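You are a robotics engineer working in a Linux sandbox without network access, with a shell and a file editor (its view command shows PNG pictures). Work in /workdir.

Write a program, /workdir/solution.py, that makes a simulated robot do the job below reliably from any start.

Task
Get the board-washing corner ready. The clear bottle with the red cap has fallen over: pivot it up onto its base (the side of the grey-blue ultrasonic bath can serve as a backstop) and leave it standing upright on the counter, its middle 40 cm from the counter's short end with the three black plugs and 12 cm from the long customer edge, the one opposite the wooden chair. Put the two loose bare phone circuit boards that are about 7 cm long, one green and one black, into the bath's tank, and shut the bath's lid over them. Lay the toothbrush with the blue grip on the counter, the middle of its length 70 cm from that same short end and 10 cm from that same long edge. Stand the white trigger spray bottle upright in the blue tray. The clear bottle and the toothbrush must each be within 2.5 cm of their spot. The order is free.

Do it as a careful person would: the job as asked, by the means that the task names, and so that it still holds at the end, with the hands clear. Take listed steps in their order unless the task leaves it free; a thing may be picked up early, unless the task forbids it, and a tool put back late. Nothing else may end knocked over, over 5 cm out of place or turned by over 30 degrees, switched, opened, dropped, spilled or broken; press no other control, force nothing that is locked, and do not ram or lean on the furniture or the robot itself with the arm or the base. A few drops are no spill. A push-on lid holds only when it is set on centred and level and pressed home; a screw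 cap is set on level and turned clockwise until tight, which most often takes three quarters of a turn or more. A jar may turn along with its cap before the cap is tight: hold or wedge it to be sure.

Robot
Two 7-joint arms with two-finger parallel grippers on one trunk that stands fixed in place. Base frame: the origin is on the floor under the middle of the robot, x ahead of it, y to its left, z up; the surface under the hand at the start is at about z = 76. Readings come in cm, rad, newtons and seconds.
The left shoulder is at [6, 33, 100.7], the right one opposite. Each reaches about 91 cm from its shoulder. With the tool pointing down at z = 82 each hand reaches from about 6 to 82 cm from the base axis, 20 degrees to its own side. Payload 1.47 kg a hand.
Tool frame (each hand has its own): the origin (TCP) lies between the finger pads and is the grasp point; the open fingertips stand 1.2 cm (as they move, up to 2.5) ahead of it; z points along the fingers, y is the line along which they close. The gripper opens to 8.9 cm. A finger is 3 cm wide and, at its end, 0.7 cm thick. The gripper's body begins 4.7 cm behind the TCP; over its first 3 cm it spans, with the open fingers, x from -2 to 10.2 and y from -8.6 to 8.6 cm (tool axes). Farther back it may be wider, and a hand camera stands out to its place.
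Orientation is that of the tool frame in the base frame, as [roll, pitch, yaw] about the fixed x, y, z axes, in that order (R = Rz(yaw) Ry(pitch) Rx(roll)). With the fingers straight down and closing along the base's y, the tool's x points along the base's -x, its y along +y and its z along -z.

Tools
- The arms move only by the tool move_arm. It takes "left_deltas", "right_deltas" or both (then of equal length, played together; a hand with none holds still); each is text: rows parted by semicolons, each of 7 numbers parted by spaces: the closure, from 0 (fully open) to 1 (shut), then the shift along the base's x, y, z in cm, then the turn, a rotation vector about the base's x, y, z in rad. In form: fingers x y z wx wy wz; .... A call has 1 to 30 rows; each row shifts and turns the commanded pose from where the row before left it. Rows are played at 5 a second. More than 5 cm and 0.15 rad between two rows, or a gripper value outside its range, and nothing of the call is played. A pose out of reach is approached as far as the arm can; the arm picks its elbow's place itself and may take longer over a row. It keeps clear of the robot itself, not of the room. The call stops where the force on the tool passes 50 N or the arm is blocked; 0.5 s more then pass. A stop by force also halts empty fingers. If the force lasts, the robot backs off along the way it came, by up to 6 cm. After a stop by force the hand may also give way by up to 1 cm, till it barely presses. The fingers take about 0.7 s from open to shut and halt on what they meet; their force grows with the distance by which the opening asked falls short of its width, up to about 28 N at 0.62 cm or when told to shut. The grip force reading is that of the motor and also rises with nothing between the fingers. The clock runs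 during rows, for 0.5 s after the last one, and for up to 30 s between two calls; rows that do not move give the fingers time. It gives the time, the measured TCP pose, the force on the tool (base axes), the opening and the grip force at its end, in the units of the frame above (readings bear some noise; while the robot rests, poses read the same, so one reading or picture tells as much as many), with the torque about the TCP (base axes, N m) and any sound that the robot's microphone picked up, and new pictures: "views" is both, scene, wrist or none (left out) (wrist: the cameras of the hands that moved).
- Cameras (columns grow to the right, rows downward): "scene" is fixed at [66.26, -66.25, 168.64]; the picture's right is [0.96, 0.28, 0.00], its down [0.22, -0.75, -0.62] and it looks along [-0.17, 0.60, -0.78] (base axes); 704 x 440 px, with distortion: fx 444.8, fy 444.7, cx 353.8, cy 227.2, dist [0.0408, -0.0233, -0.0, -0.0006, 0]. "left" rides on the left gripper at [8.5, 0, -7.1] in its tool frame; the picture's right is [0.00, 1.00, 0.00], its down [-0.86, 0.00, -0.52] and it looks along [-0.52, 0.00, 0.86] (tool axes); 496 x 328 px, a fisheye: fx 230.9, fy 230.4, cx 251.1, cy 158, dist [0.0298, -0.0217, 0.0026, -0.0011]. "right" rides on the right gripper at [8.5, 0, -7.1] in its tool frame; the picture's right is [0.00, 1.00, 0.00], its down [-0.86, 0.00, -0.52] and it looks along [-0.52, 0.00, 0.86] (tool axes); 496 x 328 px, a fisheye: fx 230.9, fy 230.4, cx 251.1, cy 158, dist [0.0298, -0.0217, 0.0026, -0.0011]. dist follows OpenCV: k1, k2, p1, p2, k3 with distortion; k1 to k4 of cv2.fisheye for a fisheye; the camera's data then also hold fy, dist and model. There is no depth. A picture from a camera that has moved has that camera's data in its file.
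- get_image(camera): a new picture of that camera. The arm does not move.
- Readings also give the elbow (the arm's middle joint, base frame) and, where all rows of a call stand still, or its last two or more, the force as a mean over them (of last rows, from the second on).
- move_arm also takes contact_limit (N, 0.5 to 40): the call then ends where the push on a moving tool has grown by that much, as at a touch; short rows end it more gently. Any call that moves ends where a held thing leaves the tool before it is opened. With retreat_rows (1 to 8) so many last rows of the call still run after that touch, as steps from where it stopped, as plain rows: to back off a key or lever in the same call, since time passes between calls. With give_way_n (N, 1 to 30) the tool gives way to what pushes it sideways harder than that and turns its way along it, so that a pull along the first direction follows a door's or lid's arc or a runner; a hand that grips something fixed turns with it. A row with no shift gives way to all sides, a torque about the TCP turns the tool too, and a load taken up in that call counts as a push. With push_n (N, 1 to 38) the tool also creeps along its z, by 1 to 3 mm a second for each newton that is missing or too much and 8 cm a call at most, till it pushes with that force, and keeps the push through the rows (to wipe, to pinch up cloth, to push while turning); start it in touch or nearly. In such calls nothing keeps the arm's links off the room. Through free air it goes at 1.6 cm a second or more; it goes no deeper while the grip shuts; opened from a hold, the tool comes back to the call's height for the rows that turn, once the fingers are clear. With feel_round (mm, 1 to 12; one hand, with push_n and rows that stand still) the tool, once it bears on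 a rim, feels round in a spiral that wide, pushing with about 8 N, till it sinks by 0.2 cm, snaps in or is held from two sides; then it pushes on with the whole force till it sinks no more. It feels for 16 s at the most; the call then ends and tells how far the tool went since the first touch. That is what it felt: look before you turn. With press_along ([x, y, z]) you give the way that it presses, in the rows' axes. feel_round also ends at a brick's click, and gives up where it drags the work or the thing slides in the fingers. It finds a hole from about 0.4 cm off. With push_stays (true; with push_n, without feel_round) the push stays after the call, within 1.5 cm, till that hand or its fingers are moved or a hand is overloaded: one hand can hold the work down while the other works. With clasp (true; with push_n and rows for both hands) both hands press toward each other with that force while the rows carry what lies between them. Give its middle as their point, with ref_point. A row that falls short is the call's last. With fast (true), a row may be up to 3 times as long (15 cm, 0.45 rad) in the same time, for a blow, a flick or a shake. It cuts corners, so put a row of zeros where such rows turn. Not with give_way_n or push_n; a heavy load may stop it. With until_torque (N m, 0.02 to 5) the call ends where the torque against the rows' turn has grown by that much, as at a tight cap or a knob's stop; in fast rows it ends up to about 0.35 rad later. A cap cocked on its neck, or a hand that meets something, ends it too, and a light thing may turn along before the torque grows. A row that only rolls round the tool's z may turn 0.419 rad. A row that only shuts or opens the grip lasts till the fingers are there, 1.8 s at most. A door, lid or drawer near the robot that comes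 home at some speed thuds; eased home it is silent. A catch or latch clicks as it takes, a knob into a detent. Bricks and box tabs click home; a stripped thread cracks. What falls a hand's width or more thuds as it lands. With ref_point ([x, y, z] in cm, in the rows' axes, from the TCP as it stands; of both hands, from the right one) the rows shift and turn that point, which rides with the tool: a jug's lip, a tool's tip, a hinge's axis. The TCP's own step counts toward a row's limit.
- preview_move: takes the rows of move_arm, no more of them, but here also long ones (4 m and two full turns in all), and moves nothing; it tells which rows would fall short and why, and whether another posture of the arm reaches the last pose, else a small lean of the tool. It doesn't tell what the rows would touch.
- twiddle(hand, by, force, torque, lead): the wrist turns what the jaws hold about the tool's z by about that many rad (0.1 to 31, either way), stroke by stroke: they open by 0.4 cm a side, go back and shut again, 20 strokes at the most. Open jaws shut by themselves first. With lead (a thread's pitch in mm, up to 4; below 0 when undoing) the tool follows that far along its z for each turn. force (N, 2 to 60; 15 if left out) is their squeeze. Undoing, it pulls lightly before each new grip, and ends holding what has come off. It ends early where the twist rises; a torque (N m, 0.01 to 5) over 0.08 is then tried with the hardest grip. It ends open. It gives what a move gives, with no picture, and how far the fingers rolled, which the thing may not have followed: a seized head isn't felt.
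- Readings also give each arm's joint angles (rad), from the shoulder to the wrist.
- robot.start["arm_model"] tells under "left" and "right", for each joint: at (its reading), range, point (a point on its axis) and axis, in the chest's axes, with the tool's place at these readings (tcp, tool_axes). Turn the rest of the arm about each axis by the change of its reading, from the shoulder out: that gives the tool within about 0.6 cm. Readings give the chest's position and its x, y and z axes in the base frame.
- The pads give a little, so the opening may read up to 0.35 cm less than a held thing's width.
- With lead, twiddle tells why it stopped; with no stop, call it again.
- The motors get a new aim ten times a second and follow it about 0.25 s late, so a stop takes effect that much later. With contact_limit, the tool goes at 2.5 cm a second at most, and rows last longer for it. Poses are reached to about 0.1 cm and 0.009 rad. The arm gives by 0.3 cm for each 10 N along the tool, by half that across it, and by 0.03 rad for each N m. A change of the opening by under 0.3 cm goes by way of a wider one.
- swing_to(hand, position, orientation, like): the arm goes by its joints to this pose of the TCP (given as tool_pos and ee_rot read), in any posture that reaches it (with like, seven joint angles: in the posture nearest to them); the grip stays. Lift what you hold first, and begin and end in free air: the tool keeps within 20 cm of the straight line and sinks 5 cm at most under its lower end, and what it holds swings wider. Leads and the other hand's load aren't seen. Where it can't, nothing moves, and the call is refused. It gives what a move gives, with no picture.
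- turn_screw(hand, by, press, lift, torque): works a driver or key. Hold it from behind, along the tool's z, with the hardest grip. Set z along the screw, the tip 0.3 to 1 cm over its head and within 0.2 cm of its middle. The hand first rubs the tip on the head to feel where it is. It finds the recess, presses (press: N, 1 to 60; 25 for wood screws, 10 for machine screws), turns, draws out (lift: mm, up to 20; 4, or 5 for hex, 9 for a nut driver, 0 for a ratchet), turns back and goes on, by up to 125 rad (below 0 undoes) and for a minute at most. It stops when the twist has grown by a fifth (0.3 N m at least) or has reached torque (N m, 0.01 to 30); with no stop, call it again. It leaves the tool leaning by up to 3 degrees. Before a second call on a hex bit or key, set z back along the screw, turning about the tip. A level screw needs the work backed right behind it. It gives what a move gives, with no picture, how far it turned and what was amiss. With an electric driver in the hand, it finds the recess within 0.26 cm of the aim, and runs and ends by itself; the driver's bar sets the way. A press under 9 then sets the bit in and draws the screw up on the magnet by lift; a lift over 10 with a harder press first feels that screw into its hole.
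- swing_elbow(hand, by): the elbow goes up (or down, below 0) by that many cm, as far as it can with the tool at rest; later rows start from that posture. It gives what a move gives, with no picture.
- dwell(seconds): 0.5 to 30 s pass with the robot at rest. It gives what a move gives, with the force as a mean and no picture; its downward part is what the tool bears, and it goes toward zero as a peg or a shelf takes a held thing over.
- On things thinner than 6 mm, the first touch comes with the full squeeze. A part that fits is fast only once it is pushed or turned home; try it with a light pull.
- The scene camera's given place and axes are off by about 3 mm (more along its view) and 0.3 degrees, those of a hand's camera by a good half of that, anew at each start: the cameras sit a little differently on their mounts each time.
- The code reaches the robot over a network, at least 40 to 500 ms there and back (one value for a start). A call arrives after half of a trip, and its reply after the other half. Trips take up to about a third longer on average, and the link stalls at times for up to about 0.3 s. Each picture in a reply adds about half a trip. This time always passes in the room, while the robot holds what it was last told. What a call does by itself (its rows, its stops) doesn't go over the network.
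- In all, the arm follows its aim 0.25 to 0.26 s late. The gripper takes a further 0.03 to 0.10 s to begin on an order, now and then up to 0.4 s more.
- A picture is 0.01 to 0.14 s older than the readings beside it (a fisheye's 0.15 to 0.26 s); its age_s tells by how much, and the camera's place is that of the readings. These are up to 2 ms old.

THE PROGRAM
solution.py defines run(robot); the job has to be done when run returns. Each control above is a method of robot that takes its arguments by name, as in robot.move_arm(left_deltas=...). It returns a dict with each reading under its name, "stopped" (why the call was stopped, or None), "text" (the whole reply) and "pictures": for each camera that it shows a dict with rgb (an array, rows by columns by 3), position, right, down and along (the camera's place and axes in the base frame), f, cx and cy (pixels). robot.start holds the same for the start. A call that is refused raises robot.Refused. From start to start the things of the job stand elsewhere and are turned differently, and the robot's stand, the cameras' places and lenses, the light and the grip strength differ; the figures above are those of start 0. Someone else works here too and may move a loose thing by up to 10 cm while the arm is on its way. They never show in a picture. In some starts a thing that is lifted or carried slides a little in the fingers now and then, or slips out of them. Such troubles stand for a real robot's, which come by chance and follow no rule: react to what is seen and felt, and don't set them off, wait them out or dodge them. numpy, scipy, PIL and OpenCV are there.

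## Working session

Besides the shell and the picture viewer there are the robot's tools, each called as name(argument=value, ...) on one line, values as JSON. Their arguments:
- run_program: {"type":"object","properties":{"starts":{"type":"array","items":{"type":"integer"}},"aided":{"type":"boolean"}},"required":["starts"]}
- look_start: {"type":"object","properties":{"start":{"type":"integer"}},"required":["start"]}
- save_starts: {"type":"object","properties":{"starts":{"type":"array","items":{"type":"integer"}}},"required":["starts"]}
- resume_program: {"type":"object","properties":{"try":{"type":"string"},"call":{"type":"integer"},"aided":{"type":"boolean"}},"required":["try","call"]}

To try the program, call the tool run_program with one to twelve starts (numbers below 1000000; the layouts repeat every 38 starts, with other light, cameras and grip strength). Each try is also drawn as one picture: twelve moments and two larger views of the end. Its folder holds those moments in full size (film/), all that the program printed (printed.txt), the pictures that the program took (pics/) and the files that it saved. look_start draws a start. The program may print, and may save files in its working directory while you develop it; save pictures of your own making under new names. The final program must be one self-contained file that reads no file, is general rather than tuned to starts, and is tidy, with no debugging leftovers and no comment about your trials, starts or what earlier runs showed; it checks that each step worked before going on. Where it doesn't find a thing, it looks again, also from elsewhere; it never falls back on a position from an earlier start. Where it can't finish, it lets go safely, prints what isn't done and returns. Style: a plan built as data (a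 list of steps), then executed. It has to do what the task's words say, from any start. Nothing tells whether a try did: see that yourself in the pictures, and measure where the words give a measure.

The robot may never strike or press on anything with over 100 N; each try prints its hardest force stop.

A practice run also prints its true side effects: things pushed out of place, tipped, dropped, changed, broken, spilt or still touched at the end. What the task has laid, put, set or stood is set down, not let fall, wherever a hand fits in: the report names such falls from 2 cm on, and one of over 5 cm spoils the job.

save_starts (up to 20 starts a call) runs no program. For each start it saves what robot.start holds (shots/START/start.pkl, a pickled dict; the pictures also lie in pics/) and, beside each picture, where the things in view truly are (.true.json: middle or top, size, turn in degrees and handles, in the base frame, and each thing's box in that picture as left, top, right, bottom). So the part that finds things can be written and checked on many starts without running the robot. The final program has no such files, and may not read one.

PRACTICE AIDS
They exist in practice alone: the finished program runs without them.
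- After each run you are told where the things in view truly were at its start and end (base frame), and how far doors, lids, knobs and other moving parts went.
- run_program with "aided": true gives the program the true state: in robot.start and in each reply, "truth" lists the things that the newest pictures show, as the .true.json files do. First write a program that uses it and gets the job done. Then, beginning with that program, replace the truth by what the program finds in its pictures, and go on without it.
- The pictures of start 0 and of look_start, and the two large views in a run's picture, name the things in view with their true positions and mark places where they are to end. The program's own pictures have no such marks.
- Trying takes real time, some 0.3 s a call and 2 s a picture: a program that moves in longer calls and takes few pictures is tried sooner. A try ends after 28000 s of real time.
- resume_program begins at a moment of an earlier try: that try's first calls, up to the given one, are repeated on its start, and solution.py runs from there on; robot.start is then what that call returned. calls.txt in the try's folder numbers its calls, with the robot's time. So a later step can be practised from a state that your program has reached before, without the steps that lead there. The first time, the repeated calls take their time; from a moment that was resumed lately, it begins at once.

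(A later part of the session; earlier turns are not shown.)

```bash
cd /workdir && cat src/10_geometry* src/20_shapes* src/30_planning*
```

```text
"""Get the board-washing corner ready.

PLAN, at the end of the file, lists the steps. Each step finds its thing in the pictures, searches
for a way that the arm can follow clear of everything else, looks again from close by, acts, and
checks the result. Lengths are in cm and angles in degrees unless a name says otherwise.
"""
import heapq
from collections import defaultdict
from contextlib import suppress
from dataclasses import dataclass, field
from functools import cache, partial
from itertools import product
from operator import attrgetter, itemgetter
from typing import Callable, NamedTuple

import cv2
import numpy as np
from scipy.spatial.transform import Rotation

# ------------------------------------------------------------------------------------ geometry

X, Y, UP = np.eye(3)
TOP = 76.0                                  # height of the counter
HANDS = ("left", "right")


class Trouble(Exception):
    """A step can't go on as planned."""


def unit(vector):
    return vector / np.linalg.norm(vector, axis=-1, keepdims=True)


def turn(axis, degrees):
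    return Rotation.from_rotvec(np.radians(degrees) * np.asarray(axis, float)).as_matrix()


def heading(vector):
    return np.degrees(np.arctan2(vector[1], vector[0]))


def wrapped(degrees):
    return (degrees + 180) % 360 - 180


def apart(a, b):
    """Level distance between points."""
    return np.linalg.norm((np.asarray(a) - b)[..., :2], axis=-1)


class Pose(NamedTuple):
    p: np.ndarray
    R: np.ndarray

    @property
    def yaw(self):
        return heading(self.R[:, 0])

    def at(self, local):
        return self.p + np.asarray(local, float) @ self.R.T

    def local(self, points):
        return (np.asarray(points, float) - self.p) @ self.R

    def times(self, other):
        return Pose(self.at(other.p), self.R @ other.R)

    def inverse(self):
        return Pose(-self.p @ self.R, self.R.T)

    def shifted(self, shift):
        return Pose(self.p + shift, self.R)

    def raised(self, by):
        return self.shifted(by * UP)

    def backed(self, by):
        return self.shifted(-by * self.R[:, 2])

    def offset(self, other):
        """Shift and rotation vector (rad) that lead from this pose to the other."""
        return other.p - self.p, Rotation.from_matrix(other.R @ self.R.T).as_rotvec()

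    def toward(self, other, part):
        shift, spin = self.offset(other)
        return Pose(self.p + part * shift, Rotation.from_rotvec(part * spin).as_matrix() @ self.R)

    def near(self, other, cm, degrees):
        shift, spin = self.offset(other)
        return np.linalg.norm(shift) < cm and np.linalg.norm(spin) < np.radians(degrees)


def level(point, yaw=0.0):
    """The pose of a thing that rests on the counter under the point."""
    return Pose(np.array([point[0], point[1], TOP]), turn(UP, yaw))


def downward(yaw, pitch=0.0, roll=0.0):
    """Tool axes with the camera side toward yaw; pitch leans the fingertips toward that side."""
    return turn(UP, yaw) @ turn(X, roll) @ turn(Y, -pitch) @ np.diag([1.0, -1.0, -1.0])


def between(poses, step, step_rad):
    """Positions and axes along the straight lines through the poses, without the first."""
    points, axes = [], []
    for a, b in zip(poses, poses[1:]):
        shift, spin = a.offset(b)
        count = int(max(np.linalg.norm(shift) / step, np.linalg.norm(spin) / step_rad)) + 1
        part = np.arange(1, count + 1)[:, None] / count
        points.append(a.p + part * shift)
        axes.append(Rotation.from_rotvec(part * spin).as_matrix() @ a.R)
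    return np.concatenate(points), np.concatenate(axes)


# -------------------------------------------------------------------------------------- shapes
# A shape is a list of rounded boxes (middle, half sizes of the core, radius) in a thing's frame.
# The counter's frame starts at the corner of the customer edge and the end with the plugs; its x
# leads away from the customer edge and its y off the end, so the counter lies at y < 0.

BOTTLE_SPOT = (12.0, -40.0, 0.0)
BRUSH_SPOT = (10.0, -70.0, 0.0)
BOARDS = ("green board", "black board")

CAP_HEIGHT = 19.05                          # of the cap's middle over the bottle's base
BOTTLE_RADIUS = 3.25
HEEL = 0.8                                  # rounding of the edge of the bottle's base
BOARD_LENGTH = 7.2
TANK_FLOOR = 5.3
HINGE = np.array([-5.2, 0.0, 10.1])         # the lid's, in the bath's frame
LID_OPEN = 100.0
LID_SKIN = 0.3                              # the lid's outer face over its hinge
TRAY_FLOOR, TRAY_RIM = 0.35, 1.6
SHOULDERS = np.array([[6, 33, 100.7], [6, -33, 100.7]])
COLLAR_HEIGHT, HEAD_HEIGHT = 23.2, 25.9     # where the sprayer can be held


def block(low, high):
    low, high = np.array(low, float), np.array(high, float)
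    return (low + high) / 2, (high - low) / 2, 0.0


def rod(low, high, radius):
    return *block(low, high)[:2], radius


def ball(middle, radius):
    return rod(middle, middle, radius)


def rim(x, y, thickness, height):
    """Four walls round the origin."""
    return [block((-x, -y, 0), (thickness - x, y, height)), block((x - thickness, -y, 0), (x, y, height)),
            block((-x, -y, 0), (x, thickness - y, height)), block((-x, y - thickness, 0), (x, y, height))]


SHAPES = {
    "counter": [block((0, -160, -30), (80, 0, 0))],
    "clutter": [block((28.6, -160, 0), (80, -46, 2.5))],            # small things lying about
    "cord": [block((31.5, -21, 0), (33.1, -9, 0.6))],               # the bath's, where it lies flat
    "fixtures": [block((26.4, -5.1, 0), (60, 0, 16.3)),             # socket board
                 block((24.9, -4.7, 0), (26.4, -0.8, 0.6)),         # its foot
                 block((27.6, -6.2, 5), (59, -5, 15)),              # sockets
                 block((29, -9, 7), (55, -5, 14)),                  # plugs
                 block((31.2, -9, 0), (32.6, -5, 7)),               # the cord's ends
                 block((32.5, -24, 0), (34, -21, 2)),
                 block((48.5, -39, 0), (60, -15, 9.5)),             # warmer
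                 block((42, -104, 0), (66, -86, 9)),                # soldering stand
                 block((26, -160, 0), (60, -136, 14)),              # meter and its stand
                 block((-60, -165, 0), (80, -160, 120))],           # wall
    "bath": [*rim(5.2, 7.8, 1.5, 9.8), block((-5.2, -7.8, 0), (5.2, 7.8, 3)), block((-5.2, -13.6, 0), (5.2, -7.8, 7.4))],
    "lid": [block((0, -7.8, -0.2), (10.4, 7.8, 0.3)), block((8.3, -2.9, 0), (9.3, 2.9, 2.6))],
    "bottle": [rod((-1, -1, 2.3), (1, 1, 9.5), 2.2), ball((0, 0, 12.8), 2.9),
               rod((0, 0, 15.5), (0, 0, 18.8), 1.9)],
    "board": [block((-3.6, -2.2, 0), (3.6, 2.2, 0.3))],
    "brush": [rod((-8.8, 0, 0.8), (8.8, 0, 0.8), 0.8)],
    "tray": [*rim(8, 5, 0.5, TRAY_RIM), block((-8, -5, 0), (8, 5, TRAY_FLOOR))],
    "sprayer": [rod((-2.8, -0.6, 2.3), (2.8, 0.6, 11), 2.3), rod((-1, 0, 15), (1, 0, 15), 2.4),
                rod((0, 0, 17), (0, 0, 22), 1.6), rod((-5, -0.4, 23.6), (3, 0.4, 26), 1.0),
                rod((-4.2, 0, 20.2), (-4.2, 0, 23), 0.7)],
    "robot": [block((-15, -48, 66), (17, 48, 75)), rod((-12, 0, 75), (-12, 0, 200), 4),
              *(rod(shoulder - 25 * UP, shoulder, 6.5) for shoulder in SHOULDERS)],
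}
SHAPES.update(dict.fromkeys(BOARDS, SHAPES["board"]))

WIDEST = 8.9
PAD_RADIUS = 0.38
LENS = np.array([8.5, 0, -7.1])             # the hand's camera in the tool frame
CLEAR_RAY = np.array([-0.39, 0, 0.92])      # a line of sight that passes the fingers
PALM = [rod((-1.1, -4.2, -9.3), (2.0, 4.2, -5.7), 1.0), rod((-1.1, -2.2, -13.5), (1.3, 2.2, -11.5), 2.6),
        rod((0, 0, -23), (0, 0, -17), 4.4), rod((-5.35, -1.7, -11.65), (-5.35, 1.7, -8.65), 0.35),
        ball((9.3, 0, -8.3), 1.9), ball((7, 0, -10.2), 0.9), ball((5.3, 0, -11.4), 0.9)]


def spheres(shape, pose=None):
    """Rows of x, y, z, radius that fill the shape."""
    rows = []
    for middle, half, radius in shape:
        ticks = [np.linspace(-h, h, int(np.ceil(h / 1.25)) + 1) for h in half]
        rows += [(*(middle + offset), radius) for offset in product(*ticks)]
    rows = np.array(rows)
    if pose is not None:
        rows[:, :3] = pose.at(rows[:, :3])
    return rows


def fingertip(opening):
    """How far the fingertips stand ahead of the TCP."""
    return np.interp(opening, [0, 1.8, 3.6, 4.9, 6.2, 7.6, 8.9], [2.45, 2.5, 2.44, 2.3, 2.08, 1.71, 1.24])


def mirrored(rows):
    return np.vstack([rows, rows * [1, -1, 1, 1]])


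@cache
def finger_spheres(opening):
    y, z = opening / 2, fingertip(opening)
    return mirrored(spheres([rod((-1.17, y + PAD_RADIUS, z - 3.7), (1.17, y + PAD_RADIUS, z - PAD_RADIUS), PAD_RADIUS),
                             rod((-0.6, y + 0.85, z - 3.4), (0.6, y + 0.85, z - 1.4), 0.42)]))


@cache
def palm_spheres(opening):
    y, z = opening / 2, fingertip(opening)
    links = [rod((-0.7, y + 0.7, z - 4.7), (0.7, y + 0.7, z - 4.7), 0.8),
             rod((-0.5, y + 2.0, z - 6.2), (0.5, y + 2.0, z - 6.2), 0.85),
             ball((0, y + 3.3, z - 8.0), 0.95), ball((0, y / 2 + 4.2, z / 2 - 8.5), 0.9)]
    return np.vstack([mirrored(spheres(links)), spheres(PALM)])


def underside(rows, axes):
    """Height of the lowest point of spheres in the tool frame, over the TCP."""
    return np.min(rows[:, :3] @ axes[2] - rows[:, 3])


def resting(point, axes, opening):
    """The tool pose whose fingertips stand astride the point, their lowest corner at its height."""
    corner = np.array([-1.17 * np.tanh(15 * axes[2, 0]), 0, fingertip(opening) - PAD_RADIUS])
    place = point - axes @ corner
    place[2] = point[2] - underside(finger_spheres(opening), axes)
    return Pose(place, axes)


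def lid_pose(bath, degrees):
    return bath.times(Pose(HINGE, turn(Y, -degrees)))


class Solids:
    """The shapes of things at their poses, ready for distance queries."""

    def __init__(self, poses):
        boxes = [(name, pose, *box) for name, pose in poses.items() for box in SHAPES[name]]
        self.names = np.array([box[0] for box in boxes])
        self.axes = np.array([pose.R for _, pose, *_ in boxes])
        self.middles = np.array([pose.at(middle) for _, pose, middle, *_ in boxes])
        self.halves = np.array([box[3] for box in boxes])
        self.radii = np.array([box[4] for box in boxes])

    def gaps(self, points, without=(), within=12.0):
        """Distance from each point to the nearest solid, at most `within`."""
        flat = points.reshape(-1, 3)
        extents = np.einsum("mij,mj->mi", np.abs(self.axes), self.halves) + self.radii[:, None] + within
        close = ((self.middles + extents > flat.min(0)) & (self.middles - extents < flat.max(0))).all(1)
        least = np.full(len(flat), within)
        for i in np.flatnonzero(close & ~np.isin(self.names, without)):
            x, y, z = np.abs(self.axes[i].T @ (flat - self.middles[i]).T) - self.halves[i][:, None]
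            outside = np.sqrt(np.maximum(x, 0) ** 2 + np.maximum(y, 0) ** 2 + np.maximum(z, 0) ** 2)
            inside = np.minimum(np.maximum(np.maximum(x, y), z), 0)
            least = np.minimum(least, outside + inside - self.radii[i])
        return least.reshape(points.shape[:-1])

    def clearance(self, rows, points, axes, without):
        """Least distance of spheres in the tool frame as the tool runs through the poses."""
        middles = points[:, None] + rows[:, :3] @ axes.transpose(0, 2, 1)
        return np.min(self.gaps(middles, without, within=8.0) - rows[:, 3])


# ------------------------------------------------------------------------------------ planning

SAFE_HEIGHT = TOP + 38.0                    # the TCP clears everything on the counter here
LEAST_GAP = 0.15


class Arm:
    """Kinematics of one arm, for many postures at once."""

    def __init__(self, model, chest):
        self.zero = np.array(model["at"])
        self.low, self.high = np.array(model["range"]).T
        self.points = chest.at(model["point"])
        self.axes = unit(np.array(model["axis"]) @ chest.R.T)
        self.tool = chest.times(Pose(np.array(model["tcp"]), np.array(model["tool_axes"]).T))
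        self.cross = np.array([np.cross(np.eye(3), axis) for axis in self.axes])
        self.shoulder, elbow, wrist = self.points[[0, 3, 4]]
        self.span = np.linalg.norm(elbow - self.shoulder) + np.linalg.norm(wrist - elbow)
        self.wrist = self.tool.local(wrist)

    def forward(self, joints):
        """TCP, tool axes, and a point and the axis of each joint."""
        angle = (joints - self.zero)[..., None, None]
        turns = np.eye(3) + np.sin(angle) * self.cross + (1 - np.cos(angle)) * (self.cross @ self.cross)
        R, shift = np.tile(np.eye(3), (len(joints), 1, 1)), 0.0
        points, axes = np.empty((2, len(joints), 7, 3))
        for j in range(7):
            points[:, j], axes[:, j] = R @ self.points[j] + shift, R @ self.axes[j]
            R = R @ turns[:, j]
            shift = points[:, j] - R @ self.points[j]
        return R @ self.tool.p + shift, R @ self.tool.R, points, axes

    def solve(self, joints, point, tool_axes, rounds):
        """Least joint motion toward a pose, as the arm itself makes it; also tells which arrived."""
        for _ in range(rounds):
            tcp, R, points, axes = self.forward(joints)
            spin = Rotation.from_matrix(tool_axes @ R.transpose(0, 2, 1)).as_rotvec()
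            error = np.hstack([(point - tcp) / 30, spin])
            J = np.concatenate([np.cross(axes, tcp[:, None] - points) / 30, axes], 2)
            step = (J @ np.linalg.solve(J.transpose(0, 2, 1) @ J + 3e-4 * np.eye(6), error[..., None]))[..., 0]
            joints = joints + step / np.maximum(1, np.abs(step).max(1, keepdims=True) / 0.4)
        return joints, np.linalg.norm(error, axis=1) < 0.005

    def reaches(self, pose):
        x, y, z = pose.local(self.shoulder)
        return np.hypot(np.hypot(x, y) - np.hypot(*self.wrist[:2]), z - self.wrist[2]) < self.span - 0.3

    def raised(self, pose, by):
        """The pose so much higher, with the fingertips leaning outward as far as the reach needs."""
        axis = unit(np.cross(pose.p - self.shoulder, UP))
        poses = [Pose(pose.p + by * UP, turn(axis, degrees) @ pose.R) for degrees in range(0, 40, 2)]
        return next(filter(self.reaches, poses), poses[0])

    def postures(self, pose):
        """Elbow-up postures that reach the pose."""
        facing = np.radians(heading(pose.p - self.shoulder)) * self.axes[0, 2]
        seeds = np.array([[facing + swivel, 0.2, -swivel, 1.6, 0, 1.3, roll]
                          for swivel in (-0.9, 0, 0.9) for roll in (-2.1, 0, 2.1)])
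        joints, arrived = self.solve(seeds, pose.p, pose.R, 20)
        return (joints[arrived] + np.pi) % (2 * np.pi) - np.pi

    def comfort(self, joints, solids, without, cramped):
        """Above zero where a posture is usable, and higher the more room it leaves."""
        margin, most_folded, least_bent = (0.1, 2.92, -1.0) if cramped else (0.2, 2.68, 0.35)
        to_limit = np.minimum(joints - self.low, self.high - joints).min(1) - margin
        elbow = np.minimum(joints[:, 3] - 0.62, most_folded - joints[:, 3]) * 4
        wrist = np.minimum(joints[:, 5] - least_bent, 2.75 - joints[:, 5]) * 2
        points = self.forward(joints)[2]
        forearm = np.linspace(points[:, 3], points[:, 4], 8)[1:]
        room = (solids.gaps(forearm, without).min(0) - 7) / 5
        elbow_up = (points[:, 3, 2] - self.shoulder[2] + 2) / 25
        return np.min([to_limit, elbow, wrist, room, elbow_up], axis=0)

    def above(self, pose):
        """A pose at the safe height near this one, from which the arm can swing."""
        out = (pose.p - self.shoulder) * [1, 1, 0]
        place = self.shoulder + unit(out) * np.clip(np.linalg.norm(out), 30, 52)
        lean = np.cross(pose.R[:, 2], -UP)
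        upright = Rotation.from_rotvec(lean * max(0, 1 - 0.3 / (np.linalg.norm(lean) + 1e-9))).as_matrix()
        return Pose(np.array([place[0], place[1], SAFE_HEIGHT]), upright @ pose.R)


@dataclass
class Leg:
    """A stretch of motion in straight lines through poses."""
    poses: list
    opening: float
    touches: tuple = ()                     # things that the fingers and the load may touch
    carries: str = ""                       # the thing in the hand
    load: np.ndarray = None                 # its spheres in the tool frame
    room: float = 1.5                       # clearance wished for
    grip: tuple = None                      # how the fingers shut at its end
    held: Pose = None                       # the thing's pose in the tool frame after that
    onward: Callable = None                 # the ways to go on from a pose with the thing held

    def clearance(self, start, solids):
        points, axes = between([start, *self.poses], 1.5, 0.1)
        front = finger_spheres(self.opening)
        if self.load is not None:
            front = np.vstack([front, self.load])
        return min(solids.clearance(front, points, axes, (self.carries, "counter", *self.touches)),
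                   solids.clearance(palm_spheres(self.opening), points, axes, (self.carries,)))


@dataclass
class Option:
    """One way to do a stage of a step; `then` yields the ways to do the next stage."""
    cost: float
    legs: dict
    then: Callable = None

    @property
    def poses(self):
        return [pose for leg in self.legs.values() for pose in leg.poses]


@dataclass
class Route:
    """Track of postures through some legs; each row of the arrays is one way to begin."""
    joints: np.ndarray
    comfort: np.ndarray
    first: np.ndarray                       # the posture to swing to, or NaN to go on from here
    legs: dict = field(default_factory=dict)
    hand: str = ""

    def extended(self, arm, poses, rate):
        joints, comfort, trail = self.joints, self.comfort, []
        if not len(joints):
            return self
        for point, axes in zip(*between(poses, 4.0, 0.2)):
            after, arrived = arm.solve(joints, point, axes, 4)
            comfort = np.where(arrived & (np.abs(after - joints).max(1) < 0.7), comfort, -1)
            joints = after
            trail.append(after)
            if comfort.max() < 0:
                break
        comfort = np.minimum(comfort, rate(np.vstack(trail)).reshape(len(trail), -1).min(0))
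        usable = comfort > 0
        return Route(joints[usable], comfort[usable], self.first[usable], self.legs, self.hand)

    @property
    def poses(self):
        return [pose for leg in self.legs.values() for pose in leg.poses]

    @property
    def swing(self):
        """The posture to swing to first, or None if the arm can go on from where it is."""
        direct = np.isnan(self.first[:, 0])
        twisted = np.abs(np.nan_to_num(self.first[:, 2]))
        best = np.argmax(np.minimum(self.comfort, 0.6) + 0.45 * direct - 0.1 * twisted)
        return None if direct[best] else self.first[best]


class Planner:
    """Searches options, cheapest first, for one that an arm can follow clear of everything."""

    def __init__(self, arms, poses, joints, solids, approve=lambda route: True):
        self.arms, self.poses, self.joints, self.solids, self.approve = arms, poses, joints, solids, approve
        self.effort = 0                     # tracks that may still be tried
        self.cramped = False                # whether postures near the joints' ends will do

    def fresh(self, options, avoid=()):
        """A route for either hand, which may begin with a swing; `avoid` holds hands with first poses."""
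        entries = [(self.strain(hand, option.poses[0]), hand, option) for option in options for hand in HANDS
                   if not any(hand == other and option.poses[0].near(pose, 2.5, 10) for other, pose in avoid)]
        return self.search(lambda: self.cheapest(entries, self.lead_in))

    def onward(self, options, hand):
        """A route that goes straight on from where the hand is."""
        options = list(options)
        return self.search(lambda: self.follow_up(options, self.here(hand), self.poses[hand]))

    def search(self, plan):
        for cramped in (False, True):
            self.cramped, self.effort = cramped, 600
            if route := plan():
                return route
        return None

    def track(self, route, poses, carried=()):
        arm = self.arms[route.hand]
        return route.extended(arm, poses, lambda joints: arm.comfort(joints, self.solids, carried, self.cramped))

    def follow_up(self, options, route, end):
        return self.cheapest([(0, route.hand, option) for option in options], lambda *_: route, end)

    def here(self, hand):
        return Route(self.joints[hand][None], np.ones(1), np.full((1, 7), np.nan), hand=hand)

    def strain(self, hand, start):
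        """Favours the nearer arm, and a way that begins where the hand already is."""
        return 0.1 * abs(apart(start.p, self.arms[hand].shoulder) - 45) - 1.5 * start.near(self.poses[hand], 12, 25)

    def lead_in(self, hand, option):
        """The ways to reach the option's first pose: straight from here, or from a swing above it."""
        arm, leg = self.arms[hand], option.legs["look"]
        start, high = leg.poses[0], arm.above(leg.poses[0])
        postures = arm.postures(high)
        swung = Route(postures, np.ones(len(postures)), postures, hand=hand)
        ways = [(self.here(hand), self.poses[hand]), (swung, high)]
        needed = min(2.5, leg.clearance(start, self.solids) - 0.5)
        routes = [self.track(route, [origin, start]) for route, origin in ways
                  if leg.clearance(origin, self.solids) > needed]
        if routes:
            return Route(*(np.concatenate([getattr(route, name) for route in routes])
                           for name in ("joints", "comfort", "first")), hand=hand)
        return None

    def penalty(self, option, start):
        """The cost of passing close to things, or None if the option would touch one."""
        total = 0.0
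        for leg in option.legs.values():
            gap = leg.clearance(start, self.solids)
            if gap < LEAST_GAP:
                return None
            total += 6 * max(0, leg.room - gap)
            start = leg.poses[-1]
        return total

    def cheapest(self, entries, begin, end=None):
        queue = [(extra + option.cost, i, False, hand, option) for i, (extra, hand, option) in enumerate(entries)]
        heapq.heapify(queue)
        while queue and self.effort > 0:
            cost, i, weighed, hand, option = heapq.heappop(queue)
            arm, poses = self.arms[hand], option.poses
            start = poses[0] if end is None else end
            if not weighed:
                penalty = self.penalty(option, start) if all(map(arm.reaches, poses)) else None
                if penalty is not None:
                    heapq.heappush(queue, (cost + penalty, i, True, hand, option))
                continue
            self.effort -= 1
            route = begin(hand, option)
            carried = tuple(leg.carries for leg in option.legs.values())
            route = route and self.track(route, [start, *poses], carried)
            if not route or not len(route.joints):
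                continue
            route.legs = {**route.legs, **option.legs}
            if option.then:
                route = self.follow_up(option.then(), route, poses[-1])
            elif not self.approve(route):
                route, self.effort = None, self.effort - 60
            if route:
                return route
        return None
```

```bash
cd /workdir && cat src/35_options* src/40_rig*
```

```text
# ------------------------------------------------------------------------- ways to do each step


class Grip(NamedTuple):
    opening: float                          # while the fingers come and go
    width: float                            # of the thing between them
    footing: float = 0.0                    # the fingertips first feel for the counter, or what lies this high on it,
    press: float = 0.0                      # and stay pressed to it by this much
    weight: float = 0.0                     # N, of a thing that is heavy enough to be felt
    slack: float = 0.55                     # by which the width may differ
    sink: float = 0.0                       # of the hand as it opens, so that no ledge stays hooked on a pad


BRUSH_GRIP = Grip(3.2, 1.15, 1.2, -0.1)
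END_GRIP = Grip(8.55, BOARD_LENGTH, 0.55, 0.12)
SIDE_GRIP = Grip(6.0, 4.4, 0.55, 0.08)
CAP_GRIP = Grip(6.4, 3.45, weight=2.6)
HEAD_GRIP = Grip(6.4, 2.85, weight=8.2, slack=0.8, sink=0.6)
LID_OPENING = 8.45
LOOK_BACK = 9.0
SKIM = 0.9                                  # bottles are carried this high over the counter
LEANS = (0, 15, -15, 30, -30)
CROSSING = 12.4                             # boards are carried this high, just enough to get into the tank
LANE = ((-21, 9, 0), (-17, 16, 45), (-8, 16, 45), (-2.6, 10.5, 45))     # their x, y and turn in the bath's frame


def leaning(yaws, pitches=LEANS, rolls=(0,)):
    """Tool axes to choose from, each with its cost."""
    return [(0.03 * abs(pitch) + 0.15 * abs(roll), downward(yaw, pitch, roll))
            for yaw, pitch, roll in product(yaws, pitches, rolls)]


def both_ways(yaw):
    return yaw, yaw + 180


def views_of(point, yaws, pitches):
    """High poses from which a hand's camera has the point in clear view; the first ones are preferred."""
    for (i, yaw), (j, pitch) in product(enumerate(yaws), enumerate(pitches)):
        axes = downward(yaw, pitch)
        ray, lens = axes @ CLEAR_RAY, axes @ LENS
        place = point - lens + ray * (SAFE_HEIGHT + lens[2] - point[2]) / ray[2]
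        yield Option(0.2 * i + 0.7 * j, {"look": Leg([Pose(place, axes)], WIDEST)})


def top_views(point, counter):
    return views_of(point, counter.yaw + np.array([0, 30, -30, 70, -70]), (23, 35, 10, 48))


def side_views(sprayer):
    return views_of(sprayer.at((0, 0, 20)), sprayer.yaw + np.array([90, -90, 55, -55, 125, -125]), (55, -9))


def tank_views(bath):
    for pitch in (0, 14, 24):
        yield Option(0.05 * pitch, {"look": Leg([Pose(bath.at((0, 0, 27)), downward(bath.yaw, pitch))], WIDEST)})


def ways_up(arm, pose, opening):
    for back, rise in ((0, 0), (0, 5), (5, 0), (0, 12), (5, 8), (0, 20)):
        poses = [arm.raised(pose.backed(back), rise), arm.above(pose)]
        yield Option(0.01 * (back + rise), {"rise": Leg(poses, opening, room=3.0)})


def way_back(name, grip, held, trail, solids):
    """The trail from its end back to where the held thing could be set down, and the pose for that."""
    way, first = [trail[-1], *map(Pose, *between(trail[::-1], 2.0, 0.1))], trail[0]
    for i, pose in enumerate(way):
        down = pose.raised(first.p[2] - pose.p[2])
        if np.allclose(pose.R[2], first.R[2], atol=0.05) and holding(name, grip, held)([down]).clearance(pose, solids) > 0.8:
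            return way[:i + 1], down
    return way, first


def picks(name, thing, grip, grasps, then):
    """Take hold of a thing; `then(held, grasp)` yields what follows, given its pose in the tool frame."""
    for cost, grasp in grasps:
        held = grasp.inverse().times(thing)
        follow = partial(then, held)
        for extra, look in ((0, grasp.backed(LOOK_BACK)), (0.5, grasp.raised(LOOK_BACK))):
            legs = {"look": Leg([look], grip.opening),
                    "reach": Leg([grasp], grip.opening, (name, "clutter"), room=0.8, grip=grip, held=held, onward=follow)}
            yield Option(cost + extra, legs, partial(follow, grasp))


def holding(name, grip, held):
    return partial(Leg, opening=grip.width, carries=name, load=spheres(SHAPES[name], held))


def puts(name, grip, ways, held, start, touches=(), room=1.5):
    """Carry a held thing through the poses of one of the ways, each with its cost, and set it down at the last."""
    laden = holding(name, grip, held)
    for cost, way in ways:
        lifted = start.raised(max(0, way[0].p[2] - start.times(held).p[2]))
        *carry, end = (pose.times(held.inverse()) for pose in way)
        turning = sum(np.linalg.norm(a.offset(b)[1]) for a, b in zip([start, *carry], carry))
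        yield Option(cost + 0.4 * turning, {
            "lift": laden([lifted], touches=(*BOARDS, "tray", "clutter", "cord"), room=0.3),
            "carry": laden(carry, room=min(room, 1.0)),
            "lower": laden([end], touches=touches, room=room),
            "leave": Leg([end.raised(6)], grip.opening, touches, carries=name, room=0)})


def straight(goals, height):
    """The direct ways to the goals, at that height over the counter."""
    return [(cost, [goal.raised(height), goal]) for cost, goal in goals]


def detours(counter, thing, goal):
    """Ways to begin a low carry, each with its cost: straight on, or by a lane along the counter."""
    corners = [counter.at((x, counter.local(end)[1], 0)) for x in (6, 13, 20) for end in (thing.p, goal)]
    return [(0, []), *((1, [level(corner, thing.yaw).raised(SKIM)]) for corner in corners)]


def free_places(things, name):
    """Places on the customer side, with their distances to the nearest other thing."""
    places = things["counter"].at([(x, y, 0) for x in range(6, 23, 4) for y in range(-60, -5, 4)])
    return places, Solids(things).gaps(places + UP, ("counter", name), within=20.0)


def over_tray(things, points):
    """How many of the points lie over the tray."""
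    return np.all(np.abs(things["tray"].local(points)[:, :2]) < (7.9, 4.9), axis=1).sum() if "tray" in things else 0


def brush_options(things):
    """Hold the brush at one of several places; after a slip it may lie in the tray or across its rim."""
    brush, counter = level(things["brush"].p, things["brush"].yaw), things["counter"]
    goals = [(np.hypot(*shift) * 2, level(counter.at(np.add(BRUSH_SPOT, (*shift, 0))), brush.yaw + spin))
             for spin in (0, 20, -20, 45, -45, 70, -70, 90, -90)
             for shift in ((0, 0), (-1.2, 0), (1.2, 0), (0, 1.2), (0, -1.2))]
    for rank, u in enumerate((-2.3, 1.2, -5.4, 4.3, -8.4, 7.5)):
        ends_in = over_tray(things, brush.at([(u - 2, 0, 0), (u + 2, 0, 0)]))
        raised = brush.raised((0, TRAY_RIM + 0.3, TRAY_FLOOR + 0.3)[ends_in])
        grasps = [(cost + rank, resting(raised.at((u, 0, 0)), axes, BRUSH_GRIP.opening))
                  for cost, axes in leaning(both_ways(brush.yaw), (*LEANS, 42, -42), (0, 8, -8))]
        yield from picks("brush", raised, BRUSH_GRIP, grasps, partial(puts, "brush", BRUSH_GRIP, straight(goals, 4.0)))


def face_up(board):
    """The turn that tells which face of a board lies up."""
    return Pose(np.zeros(3), turn(X, 180 * (board.R[2, 2] < 0)))


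def tank_puts(things, name, held, start):
    """Carry a board just over the height of the rim, round the edge of the open lid and down into the tank.

    The hand keeps its flat side toward that edge, and leans as far as the reach needs.
    """
    bath, laden = things["bath"], holding(name, END_GRIP, held)
    lifted = start.raised(max(0, TOP + CROSSING - start.times(held).p[2]))

    def tool(point, yaw, lean):
        board = Pose(np.array(point, float), turn(Y, -lean) @ turn(UP, yaw))
        return bath.times(board).times(face_up(things[name])).times(held.inverse())

    yaw = max((90, -90), key=lambda yaw: tool((0, 0, 0), yaw, 0).R[:, 0] @ bath.R[:, 0])
    lanes = [LANE[first:] for first in range(len(LANE) + 1)]
    for lane, x, (tilt, lean) in product(lanes, (0.2, 0.6, 1.0), ((0, 0), (0, 14), (3, 17), (5, 19), (7, 21))):
        end, over, high = (tool((x, 0, z), yaw, degrees) for z, degrees in
                           ((TANK_FLOOR + 0.04 * tilt, tilt), (CROSSING, tilt + (lean - tilt) / 4), (24, lean)))
        way = [*(tool((u, v, CROSSING), yaw + spin, tilt) for u, v, spin in lane), over]
        turning = sum(np.linalg.norm(a.offset(b)[1]) for a, b in zip([start, *way], way))
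        yield Option(0.05 * lean + 0.5 * x + 0.4 * turning + 0.3 * len(lane), {
            "lift": laden([lifted], touches=(*BOARDS, "cord"), room=0.3),
            "carry": laden(way, room=1.0),
            "lower": laden([end], touches=BOARDS, room=0.8),
            "leave": Leg([over, high], END_GRIP.opening, BOARDS, room=0)})


def end_grasp(board, axes):
    return resting(level(board.p).p + 0.6 * unit(axes[:, 0] * [1, 1, 0]), axes, END_GRIP.opening)


def tank_options(things, name):
    """Hold a board by its ends, the one grip that fits into the tank."""
    board = things[name]
    grasps = [(4 * cost, end_grasp(board, axes)) for cost, axes in leaning(both_ways(board.yaw + 90), (0, -7))]
    return picks(name, board, END_GRIP, grasps, partial(tank_puts, things, name))


def roomy_places(things, name):
    """Places, with their costs, where a board could be held by its ends; the nearest and freest first."""
    solids, found = Solids(things), []
    for place, gap in zip(*free_places(things, name)):
        grasp = end_grasp(level(place), downward(things["bath"].yaw))
        room = min(gap - 4, Leg([grasp], END_GRIP.opening, carries=name).clearance(grasp.raised(23), solids))
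        cramped = 2 * max(0, 3.5 - room) + max(0, 38 - apart(SHOULDERS, place).min())
        if room > 1:
            found.append((0.05 * apart(place, things[name].p) + cramped, place))
    return sorted(found, key=itemgetter(0))


def shift_options(things, name):
    """Hold a board in any way and lay it where there is room to hold it by its ends."""
    board = things[name]
    goals = [(cost, level(place, things["bath"].yaw + spin).times(face_up(board)))
             for cost, place in roomy_places(things, name)[:4] for spin in (90, -90, 60, -60, 120, -120)]
    for grip, across, points in ((SIDE_GRIP, 0, ((-0.8, 0, 0), (-2.4, 0, 0), (0.6, 0, 0))), (END_GRIP, 90, ((0, -0.7, 0),))):
        grasps = [(2 * cost + 0.5 * rank, resting(level(board.at(point)).p, axes, grip.opening))
                  for cost, axes in leaning(both_ways(board.yaw + across), (*LEANS, 42, -42))
                  for rank, point in enumerate(points)]
        yield from picks(name, board, grip, grasps, partial(puts, name, grip, straight(goals, 1.2)))


def drags(name, thing, places, presses, touches):
    """Slide a thing that can't be held to one of the places, with the shut fingers pressed on top of it."""
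    def slides(start):
        laden = holding(name, Grip(0, 0), start.inverse().times(thing))
        for cost, place in places:
            end = start.shifted(place - level(thing.p).p)
            yield Option(cost, {
                "free": laden([start.toward(end, 0.25)], touches=(*touches, "bath", "bottle", "fixtures"), room=0),
                "drag": laden([end], touches=touches, room=0.5),
                "leave": Leg([end.backed(LOOK_BACK)], 0, touches, room=0)})

    for cost, start in presses:
        yield Option(cost, {"look": Leg([start.backed(LOOK_BACK)], SIDE_GRIP.opening),
                            "reach": Leg([start], 0, (name, *set(touches) - {"tray"}), room=0.8)}, partial(slides, start))


def board_drags(things, name):
    """The board may slide off the cord, but the fingers must not cross it: they would pull the bath along."""
    board = things[name]
    others = [things[other].p for other in BOARDS if other != name and other in things]
    spots = ((-0.3, -0.3), (-2.2, -0.3), (1.6, -0.3), (-2.8, 1.5), (-2.8, -1.5), (2.8, -1.5), (1.1, 1.5))
    points = [(0.3 * abs(u) + abs(v), level(board.at((u, v, 0))).p + 0.35 * UP) for u, v in spots]
    presses = [(cost + extra + sum(max(0, 5 - apart(point, other)) for other in others), resting(point, axes, 0))
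               for extra, point in points for cost, axes in leaning(range(0, 360, 30), (0, 20, -20, 35, -35, 48, -48))]
    return drags(name, board.raised(0.8), roomy_places(things, name)[:12], presses, BOARDS)


def brush_drags(things):
    """Slide the brush lengthwise along the counter, so that one of its ends comes to lie free."""
    brush, solids = level(things["brush"].p, things["brush"].yaw), Solids(things)
    if over_tray(things, brush.at([(u, 0, 0) for u in range(-9, 10)])):
        return []
    places = [(-solids.gaps(brush.at([(2 * u, 0, 1)]), ("brush", "counter", "clutter"))[0], brush.at((u, 0, 0)))
              for u in (-5, 5)]
    presses = [(cost + 0.3 * abs(u + 3.5), resting(brush.at((u, 0, 1.45)), axes, 0))
               for u in (-3.5, -6, -1) for cost, axes in leaning(both_ways(brush.yaw))]
    return drags("brush", brush, places, presses, ("brush", "tray", "clutter"))


def on_heel(foot, yaw, degrees):
    """The bottle, its cap toward yaw, rolled up so far on the edge of its base."""
    heel = level(foot, yaw).at((-HEEL * np.radians(degrees), 0, HEEL))
    axes = turn(UP, yaw) @ turn(Y, 90 - degrees)
    return Pose(heel - axes @ (BOTTLE_RADIUS - HEEL, 0, HEEL), axes)


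def pivots(things, held, grasp):
    """Pivot the bottle on the edge of its base, which slides clear of the open lid meanwhile.

    The bottle may also turn about that edge on its way up, to keep the wrist within reach.
    """
    bottle, laden = things["bottle"], holding("bottle", CAP_GRIP, held)
    yaw = heading(bottle.R[:, 2])
    foot = level(bottle.at((0, 0, HEEL)), yaw)
    for back, aside, spin in product((0, 4, 8, 11), (0, 4, -4), (0, 45, -45, 75, -75, 100, -100)):
        arc = [on_heel(foot.at(np.array([back, aside, 0]) * min(1, degrees / 65) ** 0.7),
                       yaw + spin * (degrees / 92) ** 2, degrees) for degrees in np.linspace(0, 92, 22)[1:]]
        if min(things["counter"].local(arc[-1].p)[:2] * (1, -1)) < 6:
            continue
        on_board = sum(apart(arc[-1].p, things[name].p) < 5.5 for name in BOARDS if name in things)
        poses = [pose.times(held.inverse()) for pose in arc]
        yield Option(0.1 * back + 0.2 * abs(aside) + 0.01 * abs(spin) + on_board, {
            "raise": laden(poses[:3], touches=("bath", "tray", *BOARDS), room=0.5),
            "pivot": laden(poses[3:], touches=BOARDS),
            "leave": Leg([poses[-1].raised(7)], CAP_GRIP.opening, carries="bottle")})


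def pivot_options(things):
    bottle = things["bottle"]
    cap, yaw = bottle.at((0, 0, CAP_HEIGHT)), heading(-bottle.R[:, 2])
    tools = [(0.03 * abs(slope - 66), axes) for slope in (44, 55, 66, 77, 88)
             for axes in (downward(yaw, 90 - slope), downward(yaw + 180, slope - 90))]
    grasps = [(cost, Pose(cap, axes).backed(0.5)) for cost, axes in tools]
    return picks("bottle", bottle, CAP_GRIP, grasps, partial(pivots, things))


def bottle_options(things, places):
    """Move the standing bottle, just clear of the counter, to one of the places, each with its cost."""
    bottle, counter = things["bottle"], things["counter"]
    goals = [(cost, level(place, bottle.yaw + spin)) for cost, place in places for spin in (0, 30, -30)]
    ways = [(cost + extra, [*lead, *way])
            for cost, way in straight(goals, SKIM) for extra, lead in detours(counter, bottle, way[-1].p)]
    grasps = [(cost, Pose(bottle.at((0, 0, CAP_HEIGHT + 0.6)), axes))
              for cost, axes in leaning(range(0, 360, 30), (0, 20, -20))]
    return picks("bottle", bottle, CAP_GRIP, grasps, partial(puts, "bottle", CAP_GRIP, ways, room=0.5))


def spot_options(things):
    shifts = ((0, 0, 0), (-1.2, 0, 0), (1.2, 0, 0), (0, 1.2, 0), (0, -1.2, 0))
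    return bottle_options(things, [(2 * np.linalg.norm(shift), things["counter"].at(np.add(BOTTLE_SPOT, shift)))
                                   for shift in shifts])


def aside_options(things, boards):
    """Stand the bottle where it leaves room round the boards."""
    spot = things["counter"].at(BOTTLE_SPOT)
    places = [(0.1 * apart(place, spot) + sum(max(0, 17 - apart(place, things[name].p)) for name in boards), place)
              for place, gap in zip(*free_places(things, "bottle")) if gap > 5]
    return bottle_options(things, sorted(places, key=lambda entry: entry[0])[:8]) if places else []


def lid_options(things):
    """Push the lid along its arc with the fingertips, one on each side of its handle."""
    bath = things["bath"]
    for pitch, (yaw, side) in product((30, 22, 40, 50), ((bath.yaw, 1), (bath.yaw + 180, -1))):
        axes = downward(yaw, side * pitch)
        lids = [lid_pose(bath, degrees) for degrees in np.linspace(LID_OPEN, 0, 21)]
        arc = [lid.times(resting(np.array([7.5, 0, LID_SKIN]), lid.R.T @ axes, LID_OPENING)) for lid in lids]
        before = arc[0].shifted(2.5 * lids[0].R[:, 2])
        yield Option(0.04 * abs(pitch - 30) + (side < 0), {
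            "look": Leg([before.backed(LOOK_BACK)], LID_OPENING),
            "reach": Leg([before], LID_OPENING, room=0.5),
            "push": Leg(arc, LID_OPENING, ("bath",), carries="lid"),
            "leave": Leg([arc[-1].backed(LOOK_BACK)], LID_OPENING, ("bath",), carries="lid")})


def tray_puts(things, held, start):
    """Carry the sprayer low up to the tray, and lift it over the rim with its broad side ahead.

    That way it could only tip on the rim toward a finger. It is turned lengthwise over the tray.
    """
    tray, sprayer, height = things["tray"], start.times(held), TRAY_RIM + 0.7
    gates = [(3, (0, 11.5, 0), 0), (11, (14.5, 0, 0), 0),
             *((3 + 0.3 * abs(v), (13.5, v, 0), spin) for v in (0, 3, -3, 5.5, -5.5) for spin in (90, -90))]
    ways = []
    for yaw in both_ways(tray.yaw):
        last = [level(tray.p, yaw).raised(height), level(tray.p, yaw).raised(TRAY_FLOOR)]
        ways.append((0.7 * apart(sprayer.p, tray.p), last))
        for cost, point, spin in gates:
            gate = level(tray.at(point * np.sign(tray.local(sprayer.p))), yaw + spin)
            over = [gate.raised(SKIM), gate.raised(height), level(tray.p, gate.yaw).raised(height)]
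            ways += [(cost + extra, [*lead, *over, *last]) for extra, lead in detours(things["counter"], sprayer, gate.p)]
    return puts("sprayer", HEAD_GRIP, ways, held, start, ("tray", "clutter"), room=0.8)


def sprayer_options(things):
    """Hold it from above, best down at the collar and with the camera on the side of the nozzle."""
    sprayer = things["sprayer"]
    grasps = [(cost + extra + 1.5 * (axes[:, 0] @ sprayer.R[:, 0] > 0), Pose(sprayer.at((0, 0, height)), axes))
              for extra, height, pitches in ((0, COLLAR_HEIGHT, (0,)), (4, HEAD_HEIGHT, LEANS))
              for cost, axes in leaning(both_ways(sprayer.yaw), pitches)]
    return picks("sprayer", sprayer, HEAD_GRIP, grasps, partial(tray_puts, things))


# ----------------------------------------------------------------------------------- the robot


class Rig:
    """The robot, commanded by poses."""

    def __init__(self, robot):
        self.robot, self.readings = robot, dict(robot.start)
        chest = Pose(np.array(robot.start["chest position"]), np.array(robot.start["chest axes"]).T)
        self.arms = {hand: Arm(robot.start["arm_model"][hand], chest) for hand in HANDS}
        self.opening = dict.fromkeys(HANDS, WIDEST)

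    def call(self, control, **arguments):
        try:
            return getattr(self.robot, control)(**arguments)
        except self.robot.Refused as refusal:
            raise Trouble(f"{control} was refused: {refusal}") from refusal

    def read(self, hand, name):
        return np.array(self.readings[f"{hand}_{name}"], float)

    def pose(self, hand):
        return Pose(self.read(hand, "tool_pos"), Rotation.from_euler("xyz", self.read(hand, "ee_rot")).as_matrix())

    def holds(self, hand, grip):
        return abs(self.read(hand, "grip_width") - grip.width) < grip.slack

    def load(self, hand):
        """The weight that the hand bears at rest."""
        return -self.play(hand, np.zeros((3, 6)))[f"{hand}_mean force"][2]

    def rows(self, hand, steps, openings):
        rows = np.column_stack([np.clip(1 - np.array(openings) / WIDEST, 0, 1), steps])
        return {f"{hand}_deltas": "; ".join(" ".join(f"{value:.4f}" for value in row) for row in rows)}

    def play(self, hand, steps, openings=None, **options):
        """Plays rows of shift and turn, with the opening kept or given for each row."""
        openings = openings or [self.opening[hand]] * len(steps)
        self.opening[hand] = openings[-1]
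        reply = self.call("move_arm", **self.rows(hand, steps, openings), **options)
        self.readings.update(reply)
        return reply

    def can_follow(self, route):
        poses = [self.pose(route.hand), *route.poses]
        steps = [np.concatenate(a.offset(b)) for a, b in zip(poses, poses[1:])]
        reply = self.call("preview_move", **self.rows(route.hand, steps, [self.opening[route.hand]] * len(steps)))
        return "would fall short" not in reply["text"]

    def move(self, hand, poses, pace=3.0, limit=None):
        """Follows straight lines through the poses; with a force limit, tells whether a touch ended it."""
        start = self.pose(hand)
        points, axes = between([start, *poses], pace, min(0.12, 0.07 * pace))
        before = np.concatenate([[start.R], axes[:-1]])
        spins = Rotation.from_matrix(axes @ before.transpose(0, 2, 1)).as_rotvec()
        steps = np.vstack([np.hstack([np.diff(points, axis=0, prepend=[start.p]), spins]), np.zeros(6)])
        guard = {"contact_limit": limit} if limit else {}
        for first in range(0, len(steps), 30):
            stopped = self.play(hand, steps[first:first + 30], **guard)["stopped"]
            if stopped and limit and "as was asked" in stopped:
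                return True
            if stopped:
                raise Trouble(f"the {hand} arm {stopped}")
        if not self.pose(hand).near(poses[-1], 1.2, 5):
            raise Trouble(f"the {hand} arm fell short of its pose")
        return False

    def swing(self, hand, pose, posture):
        angles = Rotation.from_matrix(pose.R).as_euler("xyz")
        reply = self.call("swing_to", hand=hand, position=pose.p.tolist(), orientation=angles.tolist(),
                          like=posture.tolist())
        self.readings.update(reply)
        if reply["stopped"]:
            raise Trouble(f"the {hand} arm {reply['stopped']}")

    def open(self, hand, opening):
        if abs(opening - self.opening[hand]) > 0.05:
            self.play(hand, np.zeros((2, 6)), [opening] * 2)

    def squeeze(self, hand, grip):
        """Shuts the fingers on a thing; the hand draws back as much as the fingertips advance."""
        openings = np.linspace(self.opening[hand], grip.width, 4)
        steps = np.zeros((6, 6))
        if grip.footing:
            steps[:3, :3] = -np.diff(fingertip(openings))[:, None] * self.pose(hand).R[:, 2] + grip.press / 3 * -UP
        self.play(hand, steps, [*openings[1:], *[max(0.0, grip.width - 1.2)] * 3])

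    def release(self, hand, grip):
        """Opens the fingers in three stages, while the hand sinks as far as the grip asks."""
        steps = np.zeros((7, 6))
        steps[0:6:2, 2] = -grip.sink / 3
        stages = np.linspace(grip.width, grip.opening, 4)[1:]
        self.play(hand, steps, [self.opening[hand], *np.repeat(stages, 2)])

    def body(self):
        """Spheres that fill both arms and hands."""
        rows = []
        for hand, arm in self.arms.items():
            joints = arm.forward(self.read(hand, "joint angles")[None])[2][0]
            links = np.vstack([np.linspace(a, b, 10) for a, b in zip(joints[[0, 3, 4]], joints[[3, 4, 6]])])
            opening = round(float(self.read(hand, "grip_width")), 1)
            palm_edge = np.linspace((2.05, -4.2, -5.7, 1), (2.05, 4.2, -5.7, 1), 15)
            gripper = np.vstack([finger_spheres(opening), palm_spheres(opening), palm_edge])
            gripper[:, :3] = self.pose(hand).at(gripper[:, :3])
            rows += [np.column_stack([links, np.full(len(links), 7.0)]), gripper]
        return np.vstack(rows)

    def views(self):
        return [View(picture, self.body()) for picture in self.readings["pictures"].values()]

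    def look(self, hand):
        """Lets the hand come to rest and takes pictures from it and from the scene camera."""
        self.play(hand, np.zeros((2, 6)), views="both")
        return self.views()
```

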